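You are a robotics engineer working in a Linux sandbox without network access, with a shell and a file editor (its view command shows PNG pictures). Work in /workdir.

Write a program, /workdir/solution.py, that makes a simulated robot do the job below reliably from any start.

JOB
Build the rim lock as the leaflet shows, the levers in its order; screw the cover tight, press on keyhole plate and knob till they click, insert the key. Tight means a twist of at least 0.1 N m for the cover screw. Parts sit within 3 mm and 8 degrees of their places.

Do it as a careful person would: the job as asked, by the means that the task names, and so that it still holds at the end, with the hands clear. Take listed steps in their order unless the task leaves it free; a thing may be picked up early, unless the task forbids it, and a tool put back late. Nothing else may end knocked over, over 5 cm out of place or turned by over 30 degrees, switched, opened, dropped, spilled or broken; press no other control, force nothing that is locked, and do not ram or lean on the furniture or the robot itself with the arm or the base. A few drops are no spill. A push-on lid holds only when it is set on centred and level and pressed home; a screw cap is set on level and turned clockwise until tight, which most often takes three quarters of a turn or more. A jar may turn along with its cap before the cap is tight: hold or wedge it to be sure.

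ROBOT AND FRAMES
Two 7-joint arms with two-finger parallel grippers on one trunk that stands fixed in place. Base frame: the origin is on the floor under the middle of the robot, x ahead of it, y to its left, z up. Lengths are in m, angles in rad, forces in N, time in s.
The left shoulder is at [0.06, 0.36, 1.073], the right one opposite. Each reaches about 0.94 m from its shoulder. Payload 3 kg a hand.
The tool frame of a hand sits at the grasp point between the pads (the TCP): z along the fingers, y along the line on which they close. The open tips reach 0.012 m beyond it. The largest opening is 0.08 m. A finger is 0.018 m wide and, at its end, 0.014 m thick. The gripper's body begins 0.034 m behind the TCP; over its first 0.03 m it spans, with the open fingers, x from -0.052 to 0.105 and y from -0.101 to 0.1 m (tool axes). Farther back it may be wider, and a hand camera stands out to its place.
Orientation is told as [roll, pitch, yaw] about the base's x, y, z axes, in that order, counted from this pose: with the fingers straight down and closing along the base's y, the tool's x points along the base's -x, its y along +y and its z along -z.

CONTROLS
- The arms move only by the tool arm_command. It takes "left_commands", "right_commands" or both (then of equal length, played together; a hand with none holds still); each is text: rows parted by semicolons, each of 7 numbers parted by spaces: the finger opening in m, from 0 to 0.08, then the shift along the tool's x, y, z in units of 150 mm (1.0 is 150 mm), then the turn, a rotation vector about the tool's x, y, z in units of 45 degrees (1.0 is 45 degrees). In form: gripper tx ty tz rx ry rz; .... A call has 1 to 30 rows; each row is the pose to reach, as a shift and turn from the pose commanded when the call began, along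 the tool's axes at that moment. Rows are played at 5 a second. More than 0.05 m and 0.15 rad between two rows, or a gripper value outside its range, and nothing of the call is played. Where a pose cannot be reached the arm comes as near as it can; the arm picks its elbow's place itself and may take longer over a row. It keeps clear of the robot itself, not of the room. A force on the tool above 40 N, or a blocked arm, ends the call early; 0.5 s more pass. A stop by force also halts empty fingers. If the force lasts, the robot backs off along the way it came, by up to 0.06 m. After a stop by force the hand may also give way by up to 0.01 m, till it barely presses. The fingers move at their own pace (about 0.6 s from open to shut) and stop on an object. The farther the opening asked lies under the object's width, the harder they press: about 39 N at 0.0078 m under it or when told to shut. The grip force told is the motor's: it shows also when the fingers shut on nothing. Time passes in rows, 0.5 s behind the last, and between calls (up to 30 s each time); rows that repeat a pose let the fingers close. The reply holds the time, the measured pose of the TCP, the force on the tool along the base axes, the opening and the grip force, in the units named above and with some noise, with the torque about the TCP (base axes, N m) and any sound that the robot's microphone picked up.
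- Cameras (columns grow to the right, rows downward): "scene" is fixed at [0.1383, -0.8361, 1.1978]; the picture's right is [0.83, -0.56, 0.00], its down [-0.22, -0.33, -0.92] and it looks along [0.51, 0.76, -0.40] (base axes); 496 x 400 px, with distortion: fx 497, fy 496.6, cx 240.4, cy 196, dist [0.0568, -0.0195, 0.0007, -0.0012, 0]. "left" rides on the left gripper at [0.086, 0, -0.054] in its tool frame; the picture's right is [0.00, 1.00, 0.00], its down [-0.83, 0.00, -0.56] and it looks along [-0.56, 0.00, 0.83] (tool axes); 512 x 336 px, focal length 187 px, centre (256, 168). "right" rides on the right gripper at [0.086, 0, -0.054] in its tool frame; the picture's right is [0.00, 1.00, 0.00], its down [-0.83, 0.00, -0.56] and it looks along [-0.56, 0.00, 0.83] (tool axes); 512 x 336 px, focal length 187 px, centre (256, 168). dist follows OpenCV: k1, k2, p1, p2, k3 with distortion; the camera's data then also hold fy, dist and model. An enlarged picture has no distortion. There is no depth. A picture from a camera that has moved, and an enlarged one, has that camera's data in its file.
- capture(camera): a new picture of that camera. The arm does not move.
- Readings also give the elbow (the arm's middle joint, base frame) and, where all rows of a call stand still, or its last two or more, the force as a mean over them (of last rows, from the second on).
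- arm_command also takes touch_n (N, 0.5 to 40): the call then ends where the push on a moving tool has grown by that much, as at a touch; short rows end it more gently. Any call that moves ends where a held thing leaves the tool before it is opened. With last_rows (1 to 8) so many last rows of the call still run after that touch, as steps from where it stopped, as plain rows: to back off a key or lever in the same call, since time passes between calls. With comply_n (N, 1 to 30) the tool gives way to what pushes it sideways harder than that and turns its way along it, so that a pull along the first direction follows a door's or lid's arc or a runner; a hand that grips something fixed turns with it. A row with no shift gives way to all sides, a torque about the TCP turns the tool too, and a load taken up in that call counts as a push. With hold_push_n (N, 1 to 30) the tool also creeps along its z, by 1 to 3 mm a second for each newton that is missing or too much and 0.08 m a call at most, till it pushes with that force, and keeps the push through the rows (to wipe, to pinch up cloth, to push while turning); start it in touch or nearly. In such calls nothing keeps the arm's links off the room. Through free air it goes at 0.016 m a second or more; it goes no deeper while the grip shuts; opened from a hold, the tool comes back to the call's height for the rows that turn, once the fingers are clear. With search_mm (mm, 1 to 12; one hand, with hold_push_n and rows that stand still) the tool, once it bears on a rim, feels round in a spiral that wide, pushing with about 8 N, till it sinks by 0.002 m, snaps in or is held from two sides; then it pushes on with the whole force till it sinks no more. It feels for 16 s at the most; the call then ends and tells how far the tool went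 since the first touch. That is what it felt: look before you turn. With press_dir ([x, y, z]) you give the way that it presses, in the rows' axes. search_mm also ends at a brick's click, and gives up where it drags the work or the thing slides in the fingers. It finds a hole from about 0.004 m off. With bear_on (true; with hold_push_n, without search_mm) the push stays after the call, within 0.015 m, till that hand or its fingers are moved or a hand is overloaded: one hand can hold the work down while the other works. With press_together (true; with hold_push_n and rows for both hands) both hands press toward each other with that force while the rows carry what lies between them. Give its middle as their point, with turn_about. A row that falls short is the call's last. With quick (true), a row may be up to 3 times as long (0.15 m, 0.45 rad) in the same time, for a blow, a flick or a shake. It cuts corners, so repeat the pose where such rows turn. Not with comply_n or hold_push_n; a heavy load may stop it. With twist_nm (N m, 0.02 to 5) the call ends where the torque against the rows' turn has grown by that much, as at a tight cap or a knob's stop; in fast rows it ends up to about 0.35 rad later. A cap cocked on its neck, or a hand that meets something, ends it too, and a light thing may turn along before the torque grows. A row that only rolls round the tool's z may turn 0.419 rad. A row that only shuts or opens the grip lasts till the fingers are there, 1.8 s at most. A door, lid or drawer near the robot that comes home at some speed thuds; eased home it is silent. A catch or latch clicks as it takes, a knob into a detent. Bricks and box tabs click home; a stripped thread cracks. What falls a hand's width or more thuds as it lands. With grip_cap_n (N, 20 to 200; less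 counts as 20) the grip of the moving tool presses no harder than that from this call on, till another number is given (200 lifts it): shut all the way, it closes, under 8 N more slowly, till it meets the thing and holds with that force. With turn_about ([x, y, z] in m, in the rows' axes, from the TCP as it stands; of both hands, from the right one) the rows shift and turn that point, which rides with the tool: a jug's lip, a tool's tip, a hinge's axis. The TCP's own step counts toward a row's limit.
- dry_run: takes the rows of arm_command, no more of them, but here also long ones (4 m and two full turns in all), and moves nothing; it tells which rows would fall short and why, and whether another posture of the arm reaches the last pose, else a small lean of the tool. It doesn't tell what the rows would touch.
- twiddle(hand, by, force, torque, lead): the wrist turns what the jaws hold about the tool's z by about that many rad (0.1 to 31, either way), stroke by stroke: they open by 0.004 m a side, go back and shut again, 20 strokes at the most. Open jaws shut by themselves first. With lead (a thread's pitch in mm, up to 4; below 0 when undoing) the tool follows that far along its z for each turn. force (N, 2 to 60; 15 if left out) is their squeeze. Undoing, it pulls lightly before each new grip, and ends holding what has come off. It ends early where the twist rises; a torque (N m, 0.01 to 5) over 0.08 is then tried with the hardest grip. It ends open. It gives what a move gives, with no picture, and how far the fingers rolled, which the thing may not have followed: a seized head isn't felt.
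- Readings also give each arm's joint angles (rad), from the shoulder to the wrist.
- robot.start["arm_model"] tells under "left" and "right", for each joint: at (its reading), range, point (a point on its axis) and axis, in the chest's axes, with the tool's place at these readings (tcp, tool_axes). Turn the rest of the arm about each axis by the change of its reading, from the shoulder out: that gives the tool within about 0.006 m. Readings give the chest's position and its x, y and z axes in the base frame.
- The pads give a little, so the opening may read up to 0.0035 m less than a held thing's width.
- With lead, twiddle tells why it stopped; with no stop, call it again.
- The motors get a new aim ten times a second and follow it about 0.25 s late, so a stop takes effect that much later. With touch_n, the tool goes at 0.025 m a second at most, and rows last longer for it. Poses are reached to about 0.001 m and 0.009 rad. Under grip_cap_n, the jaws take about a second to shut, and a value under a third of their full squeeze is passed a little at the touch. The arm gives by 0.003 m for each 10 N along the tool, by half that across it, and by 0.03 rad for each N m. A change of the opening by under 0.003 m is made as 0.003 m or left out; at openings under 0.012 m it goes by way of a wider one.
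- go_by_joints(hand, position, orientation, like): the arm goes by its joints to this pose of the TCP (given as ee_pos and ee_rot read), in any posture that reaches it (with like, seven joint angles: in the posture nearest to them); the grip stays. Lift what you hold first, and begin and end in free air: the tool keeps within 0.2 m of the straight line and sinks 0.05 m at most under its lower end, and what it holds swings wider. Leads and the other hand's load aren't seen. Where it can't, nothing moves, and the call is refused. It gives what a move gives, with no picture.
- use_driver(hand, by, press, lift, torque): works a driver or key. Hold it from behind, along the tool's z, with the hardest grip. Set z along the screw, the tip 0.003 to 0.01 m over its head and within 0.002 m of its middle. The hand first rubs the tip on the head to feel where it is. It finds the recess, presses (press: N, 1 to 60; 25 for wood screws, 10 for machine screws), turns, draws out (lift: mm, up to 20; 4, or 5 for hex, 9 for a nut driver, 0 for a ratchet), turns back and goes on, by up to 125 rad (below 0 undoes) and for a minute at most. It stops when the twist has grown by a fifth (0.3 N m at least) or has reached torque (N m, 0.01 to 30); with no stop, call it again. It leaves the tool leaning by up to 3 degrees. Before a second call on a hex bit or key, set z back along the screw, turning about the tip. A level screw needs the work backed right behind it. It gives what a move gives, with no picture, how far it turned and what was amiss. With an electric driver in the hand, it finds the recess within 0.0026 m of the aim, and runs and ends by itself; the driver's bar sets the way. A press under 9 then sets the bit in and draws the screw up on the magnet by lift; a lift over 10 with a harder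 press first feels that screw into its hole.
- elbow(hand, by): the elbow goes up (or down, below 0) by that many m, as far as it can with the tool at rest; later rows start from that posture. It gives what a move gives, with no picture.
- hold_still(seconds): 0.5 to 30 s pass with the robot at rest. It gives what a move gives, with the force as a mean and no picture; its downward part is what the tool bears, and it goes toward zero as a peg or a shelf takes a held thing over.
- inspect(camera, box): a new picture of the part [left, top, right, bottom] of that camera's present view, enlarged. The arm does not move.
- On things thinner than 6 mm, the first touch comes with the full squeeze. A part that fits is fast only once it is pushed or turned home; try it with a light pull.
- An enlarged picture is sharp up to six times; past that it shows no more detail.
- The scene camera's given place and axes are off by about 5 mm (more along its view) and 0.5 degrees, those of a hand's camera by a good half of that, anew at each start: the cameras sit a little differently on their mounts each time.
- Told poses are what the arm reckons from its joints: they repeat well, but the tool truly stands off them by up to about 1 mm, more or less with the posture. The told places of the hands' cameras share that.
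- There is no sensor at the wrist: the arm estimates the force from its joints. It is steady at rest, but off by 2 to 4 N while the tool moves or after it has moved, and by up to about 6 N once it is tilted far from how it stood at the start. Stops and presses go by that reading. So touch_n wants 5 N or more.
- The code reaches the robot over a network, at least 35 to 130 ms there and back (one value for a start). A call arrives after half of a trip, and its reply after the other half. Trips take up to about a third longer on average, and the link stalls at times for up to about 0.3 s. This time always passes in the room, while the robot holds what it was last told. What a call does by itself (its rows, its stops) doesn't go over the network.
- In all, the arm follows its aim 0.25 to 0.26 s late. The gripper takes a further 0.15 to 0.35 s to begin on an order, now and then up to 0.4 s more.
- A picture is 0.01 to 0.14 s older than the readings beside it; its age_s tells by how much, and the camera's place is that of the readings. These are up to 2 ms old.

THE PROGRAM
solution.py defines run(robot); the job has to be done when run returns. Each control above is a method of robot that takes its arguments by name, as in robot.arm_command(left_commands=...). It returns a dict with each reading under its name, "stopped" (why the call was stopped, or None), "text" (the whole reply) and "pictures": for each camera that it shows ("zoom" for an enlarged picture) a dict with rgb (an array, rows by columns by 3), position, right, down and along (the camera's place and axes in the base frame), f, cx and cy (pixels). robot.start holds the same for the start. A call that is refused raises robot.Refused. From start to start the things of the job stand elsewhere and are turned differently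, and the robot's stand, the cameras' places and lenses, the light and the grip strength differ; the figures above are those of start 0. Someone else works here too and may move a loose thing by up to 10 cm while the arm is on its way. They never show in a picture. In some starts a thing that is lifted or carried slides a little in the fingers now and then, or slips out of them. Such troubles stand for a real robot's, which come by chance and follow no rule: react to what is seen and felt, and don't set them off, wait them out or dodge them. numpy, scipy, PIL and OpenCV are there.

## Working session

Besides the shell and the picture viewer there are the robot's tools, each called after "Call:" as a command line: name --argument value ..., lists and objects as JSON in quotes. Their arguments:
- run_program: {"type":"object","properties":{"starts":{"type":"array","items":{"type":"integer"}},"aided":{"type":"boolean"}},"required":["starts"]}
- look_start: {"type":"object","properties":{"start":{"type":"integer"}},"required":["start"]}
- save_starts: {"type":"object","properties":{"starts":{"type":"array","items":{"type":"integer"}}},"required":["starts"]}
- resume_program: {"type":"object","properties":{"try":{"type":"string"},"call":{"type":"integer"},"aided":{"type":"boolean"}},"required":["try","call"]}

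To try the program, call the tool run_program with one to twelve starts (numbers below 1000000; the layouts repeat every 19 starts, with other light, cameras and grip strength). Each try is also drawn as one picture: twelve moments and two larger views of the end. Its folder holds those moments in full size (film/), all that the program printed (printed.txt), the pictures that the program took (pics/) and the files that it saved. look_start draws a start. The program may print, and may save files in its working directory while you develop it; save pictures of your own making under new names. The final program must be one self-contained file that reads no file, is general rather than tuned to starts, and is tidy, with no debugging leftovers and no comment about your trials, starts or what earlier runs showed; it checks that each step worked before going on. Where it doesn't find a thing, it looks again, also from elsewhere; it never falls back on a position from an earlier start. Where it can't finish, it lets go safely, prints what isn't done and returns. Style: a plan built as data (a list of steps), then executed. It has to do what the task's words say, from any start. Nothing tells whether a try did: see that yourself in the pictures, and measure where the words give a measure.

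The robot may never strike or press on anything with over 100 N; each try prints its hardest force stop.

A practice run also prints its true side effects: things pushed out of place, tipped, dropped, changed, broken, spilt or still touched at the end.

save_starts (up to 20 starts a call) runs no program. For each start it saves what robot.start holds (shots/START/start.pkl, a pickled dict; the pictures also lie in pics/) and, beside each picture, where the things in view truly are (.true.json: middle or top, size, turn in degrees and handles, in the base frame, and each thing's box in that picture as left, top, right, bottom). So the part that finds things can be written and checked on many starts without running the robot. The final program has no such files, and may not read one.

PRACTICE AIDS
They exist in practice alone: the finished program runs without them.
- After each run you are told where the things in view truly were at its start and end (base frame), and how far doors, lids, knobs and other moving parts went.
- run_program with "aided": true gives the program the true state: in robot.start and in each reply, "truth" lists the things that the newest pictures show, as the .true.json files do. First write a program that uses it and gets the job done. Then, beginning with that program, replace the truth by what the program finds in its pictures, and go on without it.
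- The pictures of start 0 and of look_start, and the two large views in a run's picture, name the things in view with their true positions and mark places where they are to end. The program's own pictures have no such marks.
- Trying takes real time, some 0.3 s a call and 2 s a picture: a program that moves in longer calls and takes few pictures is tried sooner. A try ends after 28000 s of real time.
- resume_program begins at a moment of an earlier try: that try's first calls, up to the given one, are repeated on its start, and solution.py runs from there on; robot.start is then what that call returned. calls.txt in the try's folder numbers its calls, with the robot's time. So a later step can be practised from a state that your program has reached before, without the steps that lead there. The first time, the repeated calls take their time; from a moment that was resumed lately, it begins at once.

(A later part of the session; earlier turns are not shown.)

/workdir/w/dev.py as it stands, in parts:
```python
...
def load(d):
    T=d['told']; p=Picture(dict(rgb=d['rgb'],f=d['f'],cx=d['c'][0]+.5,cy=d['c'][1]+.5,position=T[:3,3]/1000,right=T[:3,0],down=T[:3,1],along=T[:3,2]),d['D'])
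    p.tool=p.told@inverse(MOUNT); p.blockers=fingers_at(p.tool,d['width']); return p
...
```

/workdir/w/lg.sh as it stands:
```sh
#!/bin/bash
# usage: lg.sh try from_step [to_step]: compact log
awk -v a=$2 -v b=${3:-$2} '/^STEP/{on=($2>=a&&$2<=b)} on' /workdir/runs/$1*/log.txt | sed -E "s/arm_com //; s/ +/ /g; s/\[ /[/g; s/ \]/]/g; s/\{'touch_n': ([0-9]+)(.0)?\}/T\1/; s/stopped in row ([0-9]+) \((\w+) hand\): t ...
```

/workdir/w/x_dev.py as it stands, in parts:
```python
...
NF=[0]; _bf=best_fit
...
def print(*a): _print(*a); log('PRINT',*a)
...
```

```bash
cd /workdir; cat > w/ev.sh <<'E'
#!/bin/bash
# usage: ev.sh try from [to]: events only
W=${W:-150} /workdir/w/lg.sh $1 $2 $3 | sed -E 's/ (left|right)_mean force: \[[^]]*\]( \|)?//g; s/ real [0-9]+ cpu.*//' | grep -v -E '^ #[0-9]+ [lr] r[0-9]+ p=[^=]*w=[^=]*F=[^=]*t=[0-9]+ ?(left_mean.*|right_mean.*)?$' | awk '!/ (view_lock|spot) /{print; next} {for(i=1;i<NF;i++) if($i=="share"){ if(($2=="spot"&&$(i+1)>0.33)||($2=="view_lock"&&$(i+1)<0.5)) print}}' | grep -v -E "${X:-^$}"
E
chmod +x w/ev.sh; sed -i 's/| cut -c1-${W:-170}/| sed -E "s\/ (left|right)_mean force: \\[[^]]*\\]( \\|)?\/\/g" | cut -c1-${W:-170}/' w/lg.sh; X='TRUE' w/ev.sh 030_start22 4 16 | cut -c1-125
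```

```text
STEP 4 fit the follower
 fit6 check follower p=[747.53 396.49 739.83] yaw -115.8 tilt 0.0 share 0.86 n 201 d0=[-0.34 -0.22 -0.13] [-0.01 0.02 0.86]
 #57 l r9 T7 p=[746.5 396.2 761.6] w=29.9 F=[-0.3 -1.4 0.8] t=77 
 #60 l r6 T7 p=[683.9 32.9 761.8] w=16.5 F=[0.8 -0.2 0.8] t=84 
 fit7 check follower p=[683.26 33.81 740.26] yaw -59.8 tilt 0.1 share 0.93 n 158 d0=[-1.67 -0.77 0.26] [-0.06 0. 0.21]
 #69 r r9 T7 p=[683.7 33.7 762.1] w=24.9 F=[-2.2 0.6 0.] t=104 
 fit10 in_hand follower p=[802.1 -54.05 761.28] yaw -98.0 tilt 0.7 share 0.77 n 227 d0=[-0.06 0.62 -2.02] [0.65 0.02 0.07]
 #80 r r10 T7 p=[802. -55.1 769.7] w=16.5 F=[-1.5 0. 4.3] t=120 
 fit13 sits follower p=[802.03 -54.51 746.56] yaw -97.5 tilt 0.4 share 0.75 n 218 d0=[0.58 -0.02 0.35] [-0.29 0.18 0.5]
STEP 5 fit the latch
 fit14 check latch p=[817.74 271.71 740.17] yaw -85.7 tilt 0.1 share 0.86 n 267 d0=[-0.08 0.21 0.19] [0.06 0.08 0.19]
 #94 l r9 T7 p=[825.2 202.8 761.4] w=51.0 F=[0.7 0.5 -1.] t=143 
 #97 l r6 T7 p=[670. -22.4 761.7] w=38.6 F=[1.1 -1.8 0.2] t=149 
 fit15 check latch p=[666.51 47.53 740.06] yaw -89.8 tilt 0.0 share 0.88 n 272 d0=[-0.03 -1.09 0.06] [0.03 0.03 0.19]
 #105 r r9 T7 p=[671.4 -21.4 761.6] w=51.0 F=[-1.7 1.3 -0.2] t=164 
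 fit18 in_hand latch p=[779.49 -101.26 770.95] yaw -97.8 tilt 1.1 share 0.68 n 386 d0=[0.04 0.26 -0.97] [1.13 0.07 0.16]
 #116 r r15 T7 p=[774.7 -170.9 767.9] w=38.6 F=[1.5 1.1 2.] t=182 
 fit21 sits latch p=[779.56 -101.45 746.26] yaw -97.4 tilt 0.6 share 0.78 n 373 d0=[-0.02 -0.26 0.33] [0.8 0.13 0.43]
STEP 6 fit the snib
 fit22 check snib p=[832.62 -310.88 748.24] yaw -90.9 tilt 0.1 share 0.86 n 160 d0=[0.36 -0.08 -0.09] [-0.06 0.03 0.33]
 #129 r r9 T7 p=[833.5 -310.6 770.] w=31.6 F=[-1.7 2.2 0.2] t=198 
 fit25 in_hand snib p=[808.32 -131.29 771.71] yaw -97.5 tilt 0.5 share 0.81 n 220 d0=[-0.33 0.18 0.17] [-0.02 -0.43 0.09]
 #138 r r15 T7 p=[808.7 -131.1 768.2] w=19.1 F=[-2.5 -0.3 2.7] t=210 
 fit28 sits snib p=[808.2 -130.58 745.98] yaw -98.8 tilt 1.3 share 0.92 n 190 d0=[-0.59 -0.18 0.13] [-1.03 0.3 -0.92]
STEP 7 fit the spring
 fit29 check spring p=[833.69 -254.82 755.09] yaw -91.3 tilt 0.2 share 0.86 n 38 d0=[-0.05 0.05 -0.04] [-0. -0.04 -0.08]
 #150 r r9 T7 p=[834.6 -255. 770.8] w=15.1 F=[-2.6 0.5 -0.2] t=223 
 fit32 in_hand spring p=[783.33 -73.32 760.61] yaw -97.9 tilt 0.8 share 0.73 n 44 d0=[-0.02 0.04 0.18] [0.01 0.73 0.01]
 #165 r r9 T7 p=[784.2 -73.9 761.9] w=6.7 F=[-0.8 0.9 4.7] t=246 
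 fit35 sits spring p=[783.57 -73.42 746.5] yaw -97.3 tilt 0.8 share 0.65 n 28 d0=[-0.01 0.12 0.23] [-0. 0.74 0.57]
STEP 8 fit the bolt
 fit36 check bolt p=[890.67 155.88 740.09] yaw -83.4 tilt 0.1 share 0.66 n 234 d0=[-0.54 0.99 0.11] [-0. 0.09 0.63]
 #180 l r9 T7 p=[889.1 141. 759.9] w=16.2 F=[-1.5 1. -0.4] t=270 
 fit37 check bolt p=[823.18 174.08 740.05] yaw -81.2 tilt 0.1 share 0.67 n 234 d0=[-0.2 0.23 0.23] [-0.01 0.22 2.42]
 #189 l r9 T7 p=[831.3 111.6 759.9] w=41.5 F=[-0.2 -0.6 -0.4] t=286 
 #192 l r6 T7 p=[666.4 -43.7 759.9] w=29.9 F=[-0.4 -0.7 0.3] t=292 
 fit38 check bolt p=[682.16 17.73 739.85] yaw -104.7 tilt 0.0 share 0.78 n 273 d0=[0.32 -2.51 -0.15] [-0.03 -0. 0.32]
 #201 r r9 T7 p=[667. -43. 758.7] w=42.3 F=[0. 0.7 -0.3] t=312 
 #203 r r10 p=[721.6 -134.7 800.7] w=5.5 F=[-2.7 0.6 0.2] t=316 stopped in row 7 (right hand): the held thing left the tool; 
PRINT fit the bolt: the bolt slipped out of the right hand
 fit39 check bolt p=[735.74 -66.34 767.59] yaw -98.8 tilt 0.3 share 0.32 n 109 d0=[-6.88 3.73 0.15] [0.02 0.11 0.44]
PRINT fit the bolt: the bolt is not where it was
 fit40 spot bolt p=[694.46 -25.03 739.37] yaw -96.1 tilt 0.5 share 0.77 n 595 d0=[-0.08 0.4 -0.63] [0.13 0.43 0.22]
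 fit41 spot bolt p=[694.4 -25.04 739.6] yaw -96.1 tilt 0.0 share 0.73 n 566 d0=[-0.17 -1.53 -0.4] [0.01 0.04 -3.39]
 fit42 spot bolt p=[694.45 -25.02 739.38] yaw -96.1 tilt 0.5 share 0.77 n 593 d0=[-0.41 1.19 -0.62] [0.15 0.46 -1.76]
 fit43 spot bolt p=[701.46 -26.51 740.33] yaw -103.3 tilt 0.1 share 0.34 n 262 d0=[-0.03 -0.25 0.33] [-0.04 0.07 0.18]
 fit50 check bolt p=[695.27 -25.1 739.44] yaw -95.8 tilt 0.5 share 0.82 n 287 d0=[-0.02 0.81 0.07] [-0.02 0.03 0.3]
 #228 r r9 T7 p=[689.8 -87.5 756.7] w=42.0 F=[-1.5 0.1 0.2] t=339 
 fit53 in_hand bolt p=[743.8 -96.29 778.69] yaw -97.5 tilt 0.3 share 0.70 n 447 d0=[0.03 -0.27 0.59] [0.08 -0.07 0.14]
 #242 r r19 T7 p=[737. -159.7 762.7] w=29.9 F=[-1.5 -0.3 1.4] t=361 
 fit56 sits bolt p=[744.12 -97.14 745.92] yaw -98.3 tilt 0.3 share 0.78 n 336 d0=[0.32 0.12 0.09] [0.56 0.07 -0.44]
STEP 9 fit the link
 fit57 check link p=[789.53 -279.75 756.3] yaw -91.2 tilt 0.1 share 0.97 n 128 d0=[-0.11 0.39 0.16] [-0.02 -0.01 0.03]
 #254 r r9 T7 p=[790.8 -279.5 766.9] w=23.8 F=[-1.3 0. 1.5] t=376 
 fit60 in_hand link p=[783.35 -72.56 767.23] yaw -98.7 tilt 0.3 share 0.87 n 145 d0=[-0.94 0.05 -0.3] [0.01 0.12 0.18]
 fit61 line_up latch p=[779.09 -101.16 746.18] yaw -97.7 tilt 0.2 share 0.77 n 158 d0=[-0.15 -0.02 0.19] [0.19 0.24 -0.19]
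 fit62 line_up follower p=[803.35 -54.25 746.01] yaw -97.3 tilt 0.2 share 0.54 n 68 d0=[-0.38 0.9 0.08] [-0.01 -0.07 0.19]
 #268 r r9 T7 p=[784.8 -73.7 765.5] w=10.7 F=[-3.2 1.6 2.3] t=394 
 fit65 sits link p=[784.25 -73.14 754.78] yaw -100.0 tilt 1.1 share 0.85 n 183 d0=[0.33 0.36 0.69] [1.15 0.09 0.17]
STEP 10 fit lever 1
 fit66 check lever p=[694.39 165.21 756.19] yaw -94.5 tilt 0.0 share 0.79 n 292 d0=[-1.47 0.43 0.16] [-0.01 0.03 0.24]
 #281 l r9 T7 p=[692.4 145.4 769.1] w=38.0 F=[-1.1 -1.1 0.5] t=413 
 #284 l r6 T7 p=[682.8 26.9 752.7] w=24.9 F=[-0.3 -2.1 1.9] t=419 
 fit67 check lever p=[691.28 43.85 739.97] yaw -119.4 tilt 0.1 share 0.83 n 292 d0=[0.71 -2.16 -0.03] [-0.01 -0.07 0.6]
 #293 r r9 T7 p=[682.4 26.5 753.] w=32.8 F=[-0.7 0.4 1.1] t=437 
 fit70 in_hand lever p=[747.24 -74.4 777.92] yaw -98.0 tilt 0.2 share 0.79 n 402 d0=[-0.19 0.04 -0.16] [0.01 0.03 -0.02]
 #303 r r17 T7 p=[745.2 -94.1 761.8] w=24.9 F=[-1.3 0. 4.2] t=453 
 fit73 sits lever p=[747.19 -74.08 749.04] yaw -98.2 tilt 0.2 share 0.72 n 318 d0=[-0.15 0.2 0.07] [0.35 0.16 -0.24]
STEP 11 fit lever 2
 fit74 check lever p=[759.89 264.34 756.25] yaw -94.4 tilt 0.1 share 0.71 n 262 d0=[-1.06 0.57 0.22] [-0. -0.12 0.31]
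 #316 l r9 T7 p=[757.5 245. 769.] w=38.3 F=[0.1 -1.9 0.6] t=473 
 #319 l r6 T7 p=[683.1 26.3 753.2] w=24.9 F=[-0.8 -2. 2.2] t=479 
 fit75 check lever p=[691.16 43.48 739.98] yaw -119.6 tilt 0.0 share 0.80 n 282 d0=[1.09 -2.07 -0.02] [0. -0.01 0.42]
 #328 r r9 T7 p=[682.3 26.1 753.3] w=32.8 F=[-1.5 -0.1 1.5] t=497 
 fit78 in_hand lever p=[747.51 -73.82 777.33] yaw -97.8 tilt 0.3 share 0.73 n 376 d0=[-0.2 0.07 -0.67] [0.02 -0.01 -0.08]
 #340 r r15 T7 p=[744.8 -93.9 765.6] w=24.9 F=[-3. -0.5 4.] t=515 
 fit81 sits lever p=[746.92 -74.46 752.28] yaw -98.6 tilt 0.4 share 0.71 n 366 d0=[0.08 -0.16 0.1] [0.55 -0.18 -0.62]
STEP 12 fit lever 3
 fit82 check lever p=[634.56 169.06 756.04] yaw -94.2 tilt 0.1 share 0.81 n 285 d0=[-0.21 -1.26 0.02] [-0.03 -0.08 0.66]
 #353 r r9 T7 p=[633.4 149. 768.9] w=33.1 F=[-0.6 0.8 1.5] t=533 
 fit85 in_hand lever p=[747.41 -73.99 778.07] yaw -98.0 tilt 0.2 share 0.83 n 421 d0=[-0.41 -0.01 0.02] [-0.02 0.1 0.03]
 #367 r r14 T7 p=[744.8 -93.9 767.9] w=24.9 F=[-2.5 -0.1 5.4] t=554 
 fit88 sits lever p=[747.11 -74.04 754.93] yaw -98.2 tilt 0.5 share 0.74 n 405 d0=[-0.27 -0.06 -0.02] [0.64 -0.23 -0.27]
STEP 13 fit lever 4
 fit89 check lever p=[702.12 268.96 756.17] yaw -94.5 tilt 0.0 share 0.73 n 271 d0=[-1.37 0.6 0.13] [-0. -0.03 -0.19]
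 #380 l r9 T7 p=[699.8 248.9 769.5] w=37.7 F=[-0.5 0.2 0.3] t=573 
 #383 l r6 T7 p=[683.1 26.4 753.5] w=24.9 F=[-0.1 -1.2 2.7] t=579 
 fit90 check lever p=[691.74 43.67 739.99] yaw -119.8 tilt 0.0 share 0.81 n 284 d0=[0.63 -1.66 -0.01] [0. -0.01 0.22]
 #392 r r9 T7 p=[682.5 25.6 752.8] w=38.0 F=[0.1 0.6 1.1] t=597 
 fit93 in_hand lever p=[747.33 -74.03 777.94] yaw -97.7 tilt 0.4 share 0.80 n 409 d0=[-0.67 0.01 0.06] [-0.02 0.07 -0.04]
 #407 r r12 T7 p=[745.5 -95.2 770.6] w=24.9 F=[-1.3 -0.3 4.1] t=619 
 fit96 sits lever p=[747.44 -74.86 757.98] yaw -98.0 tilt 0.4 share 0.72 n 414 d0=[0.58 0.38 0.02] [0.49 -0.24 -0.09]
STEP 14 fit lever 5
 fit97 check lever p=[752.29 160.94 756.13] yaw -94.5 tilt 0.1 share 0.64 n 238 d0=[-1.61 0.26 0.13] [-0. -0.06 0.9]
 #420 l r9 T7 p=[750.2 141.4 768.7] w=37.7 F=[-0.2 -0.9 0.1] t=638 
 #423 l r6 T7 p=[683. 26.1 752.7] w=24.9 F=[0.2 -1.8 0.1] t=644 
 fit98 check lever p=[691.52 43.26 739.97] yaw -119.8 tilt 0.0 share 0.81 n 285 d0=[1.1 -1.65 -0.03] [-0.01 0. 0.19]
 #432 r r9 T7 p=[682. 26.1 752.4] w=38.0 F=[-1.7 1. 2.5] t=662 
 fit101 in_hand lever p=[747.49 -74.32 778.25] yaw -97.7 tilt 0.4 share 0.72 n 364 d0=[-0.25 0.05 0.36] [0.04 0.28 0.08]
 #447 r r10 T7 p=[744.9 -93.9 773.] w=24.9 F=[-2.2 0.6 2.3] t=683 
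 fit104 sits lever p=[746.55 -74.67 760.78] yaw -98.3 tilt 0.3 share 0.72 n 463 d0=[0.38 -0.36 -0.12] [0.34 -0.28 -0.43]
STEP 15 fit the cover
 fit105 check cover p=[824.64 -430.23 739.17] yaw -92.5 tilt 0.1 share 0.83 n 316 d0=[0.67 2.07 -0.61] [-0.01 -0.02 -0.02]
 #458 r r9 T7 p=[828.6 -429.9 755.] w=26.1 F=[-1.9 0.1 -0.6] t=698 
 fit108 in_hand cover p=[763.38 -53.01 777.88] yaw -97.6 tilt 0.2 share 0.68 n 471 d0=[0.21 0.3 0.07] [0.12 0.03 0.11]
 #469 r r7 T7 p=[761.9 -98.4 782.1] w=13.9 F=[-1.3 0.2 1.2] t=712 
 fit111 sits cover p=[758.14 -98.24 766.55] yaw -98.5 tilt 0.3 share 0.45 n 298 d0=[0.13 0.48 -0.72] [0.2 0.03 -0.42]
STEP 16 fit the first screw
 fit112 check screw p=[606.36 -312.33 749.18] yaw -91.2 tilt 0.1 share 0.70 n 66 d0=[0.55 -0.41 -0.19] [-0.01 -0.01 0.]
 #480 r r9 T7 p=[607.5 -312.4 773.] w=22.9 F=[-1.4 0.2 0.2] t=726 
 fit115 in_hand screw p=[709.62 -143.85 774.72] yaw 141.9 tilt 0.9 share 0.84 n 114 d0=[-0.16 -0.03 -0.24] [0.74 0.06 0.]
 #493 r r6 T7 p=[710.4 -144.2 788.2] w=9.0 F=[-0.6 -0.5 0.5] t=741 TOUCH@6
 fit118 sits screw p=[709.84 -144.21 764.27] yaw 141.9 tilt 0.8 share 0.73 n 170 d0=[-0.11 0.27 -0.5] [0.55 0.27 -0.]
```

```bash
cd /workdir; W=330 X='TRUE|fit[0-9]' w/ev.sh 030_start22 17 | cut -c1-330 | sed -E "s/\{'hand[^}]*\}//"; X='TRUE.*(case|cover)' w/ev.sh 030_start22 24 26 | cut -c1-125
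```

```text
STEP 17 tighten the first screw
 #501 r r8 T7 p=[710.9 -144.1 782.7] w=19.1 F=[-1.4 -0.5 1.3] t=750 
 #502 twiddle r r1  p=[709.9 -143.9 781.3] w=17.7 F=[-0.6 -0.6 -0.4] t=820 fingers rolled: 17.034 | strokes: 8
 stopped= None ['stopped', 'text', 't', 'chest position', 'chest axes', 'fingers rolled', 'strokes', 'truth', 'pictures'] [-0.22, 0.03, -0.08]
 #509 r r8 T7 p=[711.4 -144.6 782.2] w=17.7 F=[-2. 1.2 0.6] t=830 
 #510 twiddle r r1  p=[711. -145.1 781.6] w=18.0 F=[-1.1 -0.5 -0.6] t=890 fingers rolled: 18.5 | strokes: 7
 stopped= None ['stopped', 'text', 't', 'chest position', 'chest axes', 'fingers rolled', 'strokes', 'truth', 'pictures'] [-0.1, -0.09, -0.16]
 #518 r r8 T7 p=[710. -144.1 781.7] w=18.0 F=[-0.2 0.7 -0.3] t=902 
 #519 twiddle r r1  p=[710.5 -143.7 782.8] w=16.2 F=[-1.1 -0.6 0.9] t=927 fingers rolled: 2.094 | strokes: 3 | stopped: it turns too hard, or the strokes slip, at about 0.14 N m
 stopped= it turns too hard, or the strokes slip, at about 0.14 N m ['stopped', 'text', 't', 'chest position', 'chest axes', 'fingers rolled', 'strokes', 'truth', 'pictures'] [-0.18, -0.03, 0.17]
STEP 24 fit the key
 #663 r r20 p=[692.2 -265.9 848.9] w=34.8 F=[-0.3 0.5 -0.4] t=1290 stops so far: 1, the hardest at 42 N
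 #664 r r7 p=[667.8 -312.6 843.1] w=34.8 F=[-0.9 0.7 -0.6] t=1292 stops so far: 1, the hardest at 42 N
 #665 r r1 p=[667.8 -312.6 843.2] w=29.9 F=[-1. 0.7 -0.6] t=1293 stops so far: 1, the hardest at 42 N
 fit170 check key p=[669.71 -314.5 748.45] yaw -91.9 tilt 3.0 share 0.67 n 58 d0=[1.44 -0.37 -0.] [0. 0.1 -0.61]
 #667 r r3 p=[666.8 -314.4 827.1] w=16.8 F=[-1.4 0.3 0.6] t=1294 stops so far: 1, the hardest at 42 N
 #668 r r9 T7 p=[667.7 -314.5 813.6] w=16.8 F=[-0.6 -0.2 0.2] t=1297 stops so far: 1, the hardest at 42 N
 #669 r r1 p=[667.7 -314.4 813.6] w=4.1 F=[-0.5 0.1 0.2] t=1298 stops so far: 1, the hardest at 42 N
 TRUE long door key [719. -103. 818.] -97.0 0
 #670 r r11 p=[719. -103. 845.2] w=4.1 F=[-0.3 0.7 1.] t=1301 stops so far: 1, the hardest at 42 N
 #671 l r8 p=[562. 81.2 850.] w=80.0 F=[-1.6 -1.3 -1.2] t=1303 stops so far: 1, the hardest at 42 N
 fit173 in_hand key p=[718.91 -102.91 779.67] yaw -97.3 tilt 0.5 share 0.79 n 284 d0=[-0.03 0.16 0.63] [-0.02 0.08 0.12]
 fit174 line_up plate p=[718.56 -103.6 768.84] yaw -98.0 tilt 0.1 share 0.87 n 204 d0=[0.23 0.22 0.2] [0.04 -0.07 0.07]
 TRUE long door key [719. -104. 814.] -98.0 0
 #676 r r3 p=[718.9 -104.1 841.5] w=4.1 F=[-0.5 0.6 -0.7] t=1306 stops so far: 1, the hardest at 42 N
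 #677 r r3 p=[720. -103.7 841.6] w=4.1 F=[-1.4 0.3 -0.9] t=1307 stops so far: 1, the hardest at 42 N
 #678 r r3 p=[719.1 -103.7 841.6] w=4.1 F=[-1.1 0.6 -0.9] t=1308 stops so far: 1, the hardest at 42 N
 TRUE long door key [719. -104. 781.] -98.0 0
 #679 r r20 T7 p=[719.5 -103.6 808.4] w=4.1 F=[-1.3 1.2 2.1] t=1313 stops so far: 1, the hardest at 42 N | TOUCH@20
 TRUE long door key [717. -103. 781.] -98.0 4
 #680 r r1 p=[719.5 -103.6 808.4] w=5.8 F=[-1.2 1.4 2.] t=1315 stops so far: 1, the hardest at 42 N
 #681 r r5 p=[719.3 -103.5 838.1] w=5.8 F=[-1.5 1.3 -0.7] t=1316 stops so far: 1, the hardest at 42 N
 fit177 sits key p=[715.21 -103.02 742.79] yaw -97.9 tilt 0.3 share 0.78 n 205 d0=[-0.25 -3.23 1.1] [0.37 0.09 -0.18]
PRINT fit the key: the key does not sit right
 fit180 sits key p=[715.8 -102.97 742.8] yaw -97.7 tilt 0.4 share 0.78 n 204 d0=[-0.47 -3.25 1.15] [0.49 0.2 0.]
 #690 l r18 p=[618.6 330.2 931.2] w=80.0 F=[0.6 -2.9 -0.5] t=1324 stops so far: 1, the hardest at 42 N
 #691 r r6 p=[716. -103. 839.3] w=5.8 F=[-2.2 0.9 -0.6] t=1326 stops so far: 1, the hardest at 42 N
 #692 r r1 p=[716. -103. 839.3] w=29.9 F=[-2.1 0.7 -0.5] t=1327 stops so far: 1, the hardest at 42 N
 fit181 check key p=[714.95 -102.98 743.03] yaw -97.9 tilt 0.4 share 0.83 n 68 d0=[0.12 -0.85 0.23] [0.01 -0.01 -0.21]
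 #694 r r3 p=[715.1 -103.6 823.2] w=16.8 F=[-2.1 0.7 0.] t=1328 stops so far: 1, the hardest at 42 N
 #695 r r9 T7 p=[715.4 -103.2 809.4] w=16.8 F=[-1.7 0.2 0.8] t=1331 stops so far: 1, the hardest at 42 N
 #696 r r1 p=[715.5 -103.1 809.5] w=4.1 F=[-1.3 0.8 1.] t=1332 stops so far: 1, the hardest at 42 N
 TRUE long door key [721. -105. 818.] -97.0 4
 #697 r r7 p=[719.8 -104.4 845.8] w=4.1 F=[-0.5 0.9 0.6] t=1334 stops so far: 1, the hardest at 42 N
 #698 l r18 p=[563.3 80.6 849.5] w=80.0 F=[-1.6 -0.3 -0.8] t=1338 stops so far: 1, the hardest at 42 N
 fit184 in_hand key p=[723.16 -104.98 779.54] yaw -97.4 tilt 3.2 share 0.79 n 270 d0=[0.01 4.23 -0.22] [3.16 0.06 0.06]
 fit185 line_up plate p=[718.6 -103.85 768.85] yaw -98.0 tilt 0.1 share 0.79 n 177 d0=[0.08 -0.08 0.14] [0.13 -0.01 0.06]
 TRUE long door key [719. -104. 818.] -98.0 0
 #703 r r2 p=[719. -103.5 846.1] w=4.1 F=[-0.1 0.4 0.3] t=1341 stops so far: 1, the hardest at 42 N
 fit187 view_lock closed p=[757.48 -98.56 741.53] yaw -97.7 tilt 0.1 share 0.48 n 205 d0=[-0.14 0.29 -0.17] [0.13 -0.05 -0.03
 fit188 in_hand key p=[718.4 -103.97 779.66] yaw -97.9 tilt 0.3 share 0.81 n 275 d0=[0.05 -0.05 0.02] [0.16 -0.02 0.01]
 fit189 line_up plate p=[718.42 -103.64 768.98] yaw -97.9 tilt 0.1 share 0.80 n 167 d0=[-0.08 0.08 0.16] [0.14 0.04 -0.01]
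 TRUE long door key [719. -104. 815.] -98.0 0
 #708 r r3 p=[718.9 -104. 843.7] w=4.1 F=[-0.7 1.2 0.] t=1344 stops so far: 1, the hardest at 42 N
 #709 r r3 p=[719.2 -103.4 843.3] w=4.1 F=[-1.5 0.5 -0.3] t=1346 stops so far: 1, the hardest at 42 N
 TRUE long door key [719. -103. 781.] -98.0 0
 #710 r r20 T7 p=[719.4 -103.3 809.4] w=4.1 F=[-1.7 0.9 3.1] t=1350 stops so far: 1, the hardest at 42 N
 #711 r r2 T7 p=[719.6 -103.1 809.4] w=4.1 F=[-3. 0.4 6.] t=1351 stops so far: 1, the hardest at 42 N
 #712 r r1 p=[719.5 -103.1 809.5] w=4.1 F=[-1.2 1. 1.1] t=1352 stops so far: 1, the hardest at 42 N
 #713 r r1 p=[719.4 -103.1 809.4] w=6.1 F=[-1.1 1.3 0.5] t=1353 stops so far: 1, the hardest at 42 N
 #714 r r5 p=[719.6 -103.1 839.8] w=6.1 F=[-2.3 1.1 -1.5] t=1355 stops so far: 1, the hardest at 42 N
 fit191 view_lock closed p=[757.63 -98.75 741.5] yaw -97.7 tilt 0.1 share 0.49 n 256 d0=[0.15 0.3 -0.42] [0.09 -0.04 -0.01]
 fit192 sits key p=[718.28 -103.85 743.] yaw -97.9 tilt 0.4 share 0.86 n 226 d0=[0.39 -0.15 0.98] [0.07 -0.42 -0.17]
STEP 25 fit the knob
 #719 r r9 p=[735.6 -250.1 811.9] w=6.1 F=[-0.4 1.6 0.3] t=1359 stops so far: 1, the hardest at 42 N
 #720 r r1 p=[735.7 -249.9 812.2] w=58.6 F=[-0.8 1.7 0.9] t=1360 stops so far: 1, the hardest at 42 N
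 fit193 check knob p=[734.63 -249.41 747.87] yaw -91.2 tilt 0.1 share 0.74 n 59 d0=[-0.49 -0.31 -0.44] [-0.02 0.03 0.]
 #722 r r3 p=[735.2 -249.2 796.8] w=58.6 F=[-0.9 0.7 0.] t=1362 stops so far: 1, the hardest at 42 N
 #723 r r9 T7 p=[736. -249.4 782.7] w=58.6 F=[-1.5 2. -0.1] t=1364 stops so far: 1, the hardest at 42 N
 #724 r r1 p=[735.9 -249.3 782.8] w=44.9 F=[-1.4 1.8 -0.1] t=1366 stops so far: 1, the hardest at 42 N
 #725 r r20 p=[781.9 -116.4 837.2] w=44.9 F=[-1.2 0.9 -2.] t=1370 stops so far: 1, the hardest at 42 N
 #726 r r11 p=[804.2 -54.2 834.] w=44.9 F=[-1.5 1.2 -0.7] t=1373 stops so far: 1, the hardest at 42 N
 #727 l r8 p=[647.7 130.4 850.3] w=80.0 F=[-1.1 0.4 -1.2] t=1375 stops so far: 1, the hardest at 42 N
 fit196 in_hand knob p=[803.77 -54.03 799.89] yaw -96.9 tilt 1.7 share 0.49 n 80 d0=[-0.18 0.27 -0.54] [1.8 0.09 0.01]
 fit197 in_hand knob p=[803.77 -54.03 799.89] yaw -96.9 tilt 1.7 share 0.49 n 80 d0=[-0.18 0.27 -0.54] [1.8 0.09 0.01]
 fit198 line_up spindle p=[804.74 -56.57 745.35] yaw -96.7 tilt 0.0 share 0.65 n 30 d0=[2.34 2.6 0.11] [-0.04 0.02 -0.02]
 #732 r r3 p=[805.4 -56.4 831.1] w=44.9 F=[-2. 1.8 -2.] t=1378 stops so far: 1, the hardest at 42 N
 #733 r r3 p=[806.6 -57.7 832.1] w=44.9 F=[0. 0.3 -1.4] t=1380 stops so far: 1, the hardest at 42 N
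 #734 r r3 p=[805.5 -56.5 831.1] w=44.9 F=[-0.8 0.2 -1.] t=1381 stops so far: 1, the hardest at 42 N
 #735 r r3 p=[805.9 -56.5 831.2] w=44.9 F=[-0.1 1.8 -3.3] t=1382 stops so far: 1, the hardest at 42 N
 #736 r r3 p=[806.5 -57.1 831.1] w=44.9 F=[-0.9 2.2 -1.5] t=1383 stops so far: 1, the hardest at 42 N
 #737 r r3 p=[806.3 -56.6 831.4] w=44.9 F=[-1.9 0.5 -1.4] t=1384 stops so far: 1, the hardest at 42 N
 #738 r r13 T7 p=[806.5 -55.6 814.9] w=44.9 F=[-1.9 2.4 0.2] t=1387 stops so far: 1, the hardest at 42 N | TOUCH@13
 #739 r r8 T18 p=[808.3 -55.3 814.4] w=44.9 F=[-4. 0.9 14.8] t=1390 stops so far: 1, the hardest at 42 N
 TRUE square spindle [806. -55. 771.] 84.0 9
 #740 r r10 T30 p=[811.2 -55. 811.1] w=44.7 F=[-7.3 -2.1 32.2] t=1392 heard: snap | stops so far: 1, the hardest at 42 N
 #741 r r1 p=[809.7 -55. 811.5] w=44.7 F=[-2. 3.2 0.5] t=1393 stops so far: 1, the hardest at 42 N
 TRUE brass follower [797. -54. 756.] -96.0 0
 TRUE copper link [785. -74. 756.] -97.0 0
 TRUE square spindle [802. -55. 771.] 84.0 0
 #742 r r1 p=[809.6 -56.3 810.7] w=46.7 F=[-2.1 1.2 -0.4] t=1394 stops so far: 1, the hardest at 42 N
 #743 r r5 p=[810.9 -54.9 841.2] w=46.7 F=[-1.1 1.1 -0.2] t=1396 stops so far: 1, the hardest at 42 N
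 fit201 sits knob p=[801.31 -54.14 779.02] yaw -96.7 tilt 0.4 share 0.75 n 127 d0=[-2.03 -4.01 0.82] [-0.51 0.06 -0.]
PRINT fit the knob: the knob does not sit right
 #748 l r17 p=[618.4 330.8 930.6] w=80.0 F=[0.4 -2.7 -2.1] t=1402 stops so far: 1, the hardest at 42 N
 #749 r r6 p=[801.8 -54.3 841.6] w=46.7 F=[0.1 0.9 0.7] t=1404 stops so far: 1, the hardest at 42 N
 #750 r r1 p=[801.7 -54.2 841.7] w=57.7 F=[-0.2 1.2 0.3] t=1405 stops so far: 1, the hardest at 42 N
 fit202 check knob p=[801.18 -54.24 779.3] yaw -96.7 tilt 0.5 share 0.80 n 69 d0=[0.11 -0.12 0.28] [-0.07 -0.06 -0.]
 #752 r r3 p=[802.4 -54.6 826.8] w=57.7 F=[-2. 1.4 -0.6] t=1406 stops so far: 1, the hardest at 42 N
 #753 r r9 T7 p=[801.9 -54.8 812.6] w=57.7 F=[-0.8 0.3 -0.1] t=1409 stops so far: 1, the hardest at 42 N
 #754 r r1 p=[802.3 -54.9 812.7] w=44.7 F=[-0.9 1. -0.1] t=1410 stops so far: 1, the hardest at 42 N
 TRUE square spindle [805. -57. 792.] 84.0 1
 TRUE brass rose [805. -57. 773.] -26.0 0
 #755 r r6 p=[805. -57.1 833.6] w=44.7 F=[-1.8 -0.1 -0.8] t=1412 stops so far: 1, the hardest at 42 N
 #756 l r18 p=[649.6 128.3 850.2] w=80.0 F=[-2.6 -0.9 -0.6] t=1416 stops so far: 1, the hardest at 42 N
 fit205 in_hand knob p=[804.11 -56.99 799.23] yaw -96.7 tilt 1.1 share 0.52 n 83 d0=[-0.07 -0.95 -0.25] [-0.74 0.02 0.]
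 fit206 in_hand knob p=[804.11 -56.99 799.23] yaw -96.7 tilt 1.1 share 0.52 n 83 d0=[-0.07 -0.95 -0.25] [-0.74 0.02 0.]
 fit207 line_up spindle p=[804.1 -56.55 745.06] yaw -96.6 tilt 0.2 share 0.44 n 19 d0=[0.18 -0.89 -0.03] [0.05 0.01 0.02]
 #761 r r3 p=[804.3 -56.3 832.7] w=44.7 F=[-0.9 2.6 1.5] t=1419 stops so far: 1, the hardest at 42 N
 #762 r r13 T7 p=[805. -56.5 832.7] w=44.7 F=[-1.9 2.3 0.2] t=1421 stops so far: 1, the hardest at 42 N | TOUCH@4
 #763 r r4 p=[803.4 -56.4 834.4] w=44.7 F=[-1.2 1.6 -2.] t=1422 stops so far: 1, the hardest at 42 N
 fit210 in_hand knob p=[801.76 -55.97 800.28] yaw -96.7 tilt 0.9 share 0.55 n 89 d0=[-0.03 -0.38 -0.11] [-0.52 0.02 0.]
 fit211 in_hand knob p=[801.76 -55.97 800.28] yaw -96.7 tilt 0.9 share 0.55 n 89 d0=[-0.03 -0.38 -0.11] [-0.52 0.02 0.]
 fit212 line_up spindle p=[801.73 -55.62 745.12] yaw -96.6 tilt 0.1 share 0.46 n 21 d0=[-0.67 -2.26 0.02] [0. -0.03 0.02]
 #768 r r3 p=[801.7 -55.7 831.7] w=44.7 F=[-0.7 1.6 -1.8] t=1426 stops so far: 1, the hardest at 42 N
 #769 r r3 p=[802.6 -55.7 831.] w=44.7 F=[-0.1 2.8 -1.2] t=1427 stops so far: 1, the hardest at 42 N
 TRUE square spindle [802. -56. 771.] 84.0 1
 #770 r r13 T7 p=[802.7 -55.8 812.8] w=44.7 F=[-2.1 1.5 4.3] t=1430 stops so far: 1, the hardest at 42 N
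 #771 r r8 T18 p=[805.3 -56. 812.4] w=44.7 F=[-2.2 0.5 17.8] t=1432 stops so far: 1, the hardest at 42 N
 TRUE brass follower [798. -54. 757.] -97.0 4
 TRUE copper link [785. -74. 757.] -98.0 4
 #772 r r10 T30 p=[809.2 -55.7 811.4] w=44.9 F=[-0.4 -1.4 36.4] t=1435 stops so far: 1, the hardest at 42 N
 #773 r r1 p=[808.4 -56.2 811.3] w=44.9 F=[-2. 1. -0.1] t=1436 stops so far: 1, the hardest at 42 N
 #774 r r1 p=[808.4 -56.2 811.2] w=47.8 F=[-2. 0.4 -0.6] t=1437 stops so far: 1, the hardest at 42 N
 #775 r r5 p=[808.4 -56. 841.] w=47.8 F=[-3. -1.1 -0.3] t=1438 stops so far: 1, the hardest at 42 N
 fit215 sits knob p=[804.32 -55.52 778.57] yaw -96.6 tilt 0.5 share 0.59 n 106 d0=[-0.46 2.5 0.71] [0.37 0.01 0.]
STEP 26 press the knob till it clicks
 #780 l r17 p=[618.9 330.1 931.] w=80.0 F=[-0.4 -2.4 -0.8] t=1444 stops so far: 1, the hardest at 42 N
 #781 r r20 p=[693.3 -225. 929.7] w=47.8 F=[-1.1 0.8 -0.7] t=1448 stops so far: 1, the hardest at 42 N
 #782 r r13 p=[620.9 -330.3 930.8] w=47.8 F=[-0.4 1.8 -1.1] t=1452 stops so far: 1, the hardest at 42 N
END 14:30:28 {'arm_command': 1577, 'inspect': 220, 'capture': 4, 'twiddle': 1875}
```

```bash
cd /workdir; sed -i 's/| cut -c1-${W:-170}/| sed -E "s\/ ?stops so far: [0-9]+, the hardest at [0-9]+ N( \\|)?\/\/" | cut -c1-${W:-170}/' w/lg.sh; grep -h -E "twiddle r|tighten screw" runs/030_start22/log.txt | tail -6| sed -E "s/\{'hand[^}]*\}//; s/ +/ /g" | cut -c1-200; echo; grep -h -E "twiddle r|tighten screw|^STEP 1[6789]|PRINT ti" runs/030_start21/log.txt | sed -E "s/\{'hand[^}]*\}//; s/ +/ /g; s/real.*//; s/d0=.*//" | cut -c1-200; grep -h "TRUE rim" runs/030_start21/log.txt | tr '\n' ' '; python3 - <<'E'
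import pickle
for s in (0,1,2,3): print([k for k in pickle.load(open(f'/workdir/shots/{s}/start.pkl','rb')) if not k.startswith(('left_','right_'))]); break
E
```

```text
 #554 twiddle r rows=1 p=[727.2 -33. 781.3] w=17.7 F=[-0.7 0.2 -0.1] t=1012 left_mean force: [-1.07, 0.13, -0.07] | right_mean force: [-0.89, 0.37, 0.03] | fingers rolled: 6.859 | strokes: 5 | stopped
 fit138 tighten screw p=[724.7 -32.18 758.17] yaw -97.3 tilt 0.6 share 0.38 n 66 d0=[-0.59 -0.49 0.24] [-0.28 0.37 0. ]
 #562 twiddle r rows=1 p=[726.3 -32.8 781.2] w=17.7 F=[-1.4 1.1 -0.8] t=1083 left_mean force: [-1.88, -0.16, 0.0] | right_mean force: [-1.32, 0.98, -0.78] | fingers rolled: 18.151 | strokes: 7
 fit141 tighten screw p=[725.23 -34.81 758.18] yaw -97.7 tilt 0.1 share 0.59 n 107 d0=[1.88 0.31 0.13] [-0.05 -0.02 -0. ]
 #571 twiddle r rows=1 p=[726.6 -32.4 782.2] w=17.1 F=[0.3 2. 0.2] t=1153 left_mean force: [-1.72, -0.79, 0.22] | right_mean force: [0.15, 2.03, 0.27] | fingers rolled: 12.13 | strokes: 7 | stopped: i
 fit144 tighten screw p=[725.97 -32.12 757.89] yaw -98.0 tilt 0.5 share 0.59 n 103 d0=[ 0.03 -0.35 0. ] [-0.41 -0.33 -0. ]

STEP 16 fit the first screw 
STEP 17 tighten the first screw 
 #505 twiddle r rows=1 p=[ 726.6 -157.4 781.2] w=17.6 F=[0.5 0. 1.1] t=828 left_mean force: [-0.23, 0.29, -1.12] | right_mean force: [-0.2, 0.3, 1.94] | stops so far: 1, the hardest at 40 N | stopped:
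 fit130 tighten screw p=[ 729.7 -158.24 758.46] yaw -80.1 tilt 0.1 share 0.36 n 66 
 #513 twiddle r rows=1 p=[ 726.6 -157.7 781.3] w=17.6 F=[ 0.7 0.1 -0.2] t=897 left_mean force: [-0.06, -0.64, -0.68] | right_mean force: [0.74, -0.02, -0.2] | stops so far: 1, the hardest at 40 N | fi
 fit133 tighten screw p=[ 727.64 -159.57 758.37] yaw -80.3 tilt 0.1 share 0.58 n 107 
 #521 twiddle r rows=1 p=[ 726.4 -157.4 782.3] w=17.0 F=[ 1.1 -1.6 0.3] t=980 left_mean force: [-0.99, 0.81, -1.2] | right_mean force: [1.01, -1.4, 0.37] | stops so far: 1, the hardest at 40 N | finge
 fit136 tighten screw p=[ 725.61 -157.58 758.35] yaw -79.9 tilt 1.0 share 0.65 n 119 
 #529 twiddle r rows=1 p=[ 726.5 -158.3 782.4] w=17.6 F=[-0.4 0. 0.5] t=1059 left_mean force: [-1.86, -0.36, -0.76] | right_mean force: [-0.43, 0.04, 0.61] | stops so far: 1, the hardest at 40 N | fin
 fit139 tighten screw p=[ 725.5 -158.01 758.38] yaw -79.7 tilt 0.7 share 0.71 n 130 
 #538 twiddle r rows=1 p=[ 726.3 -157.9 782.6] w=16.6 F=[0. 0. 0.2] t=1142 left_mean force: [-0.63, 0.42, -0.85] | right_mean force: [-0.14, -0.12, 0.17] | stops so far: 1, the hardest at 40 N | finge
 fit142 tighten screw p=[ 725.06 -157.99 758.14] yaw -79.8 tilt 0.9 share 0.67 n 123 
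 #547 twiddle r rows=1 p=[ 726.1 -158.2 782.7] w=16.6 F=[2. 0.4 0.7] t=1225 left_mean force: [-0.88, 0.19, -0.97] | right_mean force: [1.99, 0.35, 0.83] | stops so far: 1, the hardest at 40 N | finger
 fit145 tighten screw p=[ 724.79 -158.27 758.47] yaw -79.9 tilt 0.6 share 0.67 n 124 
PRINT tighten the first screw: the first screw did not get tight
 #556 twiddle r rows=1 p=[ 726. -158.9 782.7] w=16.6 F=[0.2 0.5 0.2] t=1305 left_mean force: [-0.87, 0.46, -1.35] | right_mean force: [0.14, 0.51, 0.21] | stops so far: 1, the hardest at 40 N | finger
 fit148 tighten screw p=[ 724.88 -158.31 758.4 ] yaw -80.0 tilt 0.7 share 0.68 n 125 
 #565 twiddle r rows=1 p=[ 724.9 -157.8 782.5] w=16.0 F=[-0.3 -0.7 0.7] t=1354 left_mean force: [-0.88, 0.43, -0.11] | right_mean force: [-0.31, -0.71, 0.68] | stops so far: 1, the hardest at 40 N | f
 fit151 tighten screw p=[ 724.46 -157.55 758.47] yaw -80.5 tilt 0.8 share 0.68 n 123 
STEP 18 fit the second screw 
STEP 19 tighten the second screw 
 #596 twiddle r rows=1 p=[706. -45. 781.4] w=17.6 F=[ 0.8 0.3 -0.6] t=1456 left_mean force: [0.73, 0.46, -0.2] | right_mean force: [0.85, 0.28, -0.57] | stops so far: 1, the hardest at 40 N | fingers 
 fit161 tighten screw p=[708.86 -47.31 758.48] yaw -80.0 tilt 0.5 share 0.58 n 135 
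 #604 twiddle r rows=1 p=[706.1 -45.2 781.4] w=17.8 F=[0.6 0.5 0.4] t=1528 left_mean force: [0.93, 1.22, 0.51] | right_mean force: [0.58, 0.64, 0.5] | stops so far: 1, the hardest at 40 N | fingers ro
 fit164 tighten screw p=[705.26 -46.05 758.96] yaw -80.0 tilt 0.6 share 0.72 n 168 
 #613 twiddle r rows=1 p=[706.3 -45.4 782.3] w=17.0 F=[-1. 0.1 0.7] t=1589 left_mean force: [0.25, 0.59, 0.41] | right_mean force: [-1.07, 0.21, 0.67] | stops so far: 1, the hardest at 40 N | fingers 
 fit167 tighten screw p=[705.79 -45.67 757.82] yaw -80.1 tilt 0.8 share 0.73 n 135 
    TRUE rim lock case [799. -84. 758.] -80.0 0     TRUE rim lock case [ 758. -100.  758.] -80.0 0     TRUE rim lock case [711. -35. 758.] -36.0 0 ['stopped', 'text', 't', 'chest position', 'chest axes', 'pictures', 'arm_model']
```

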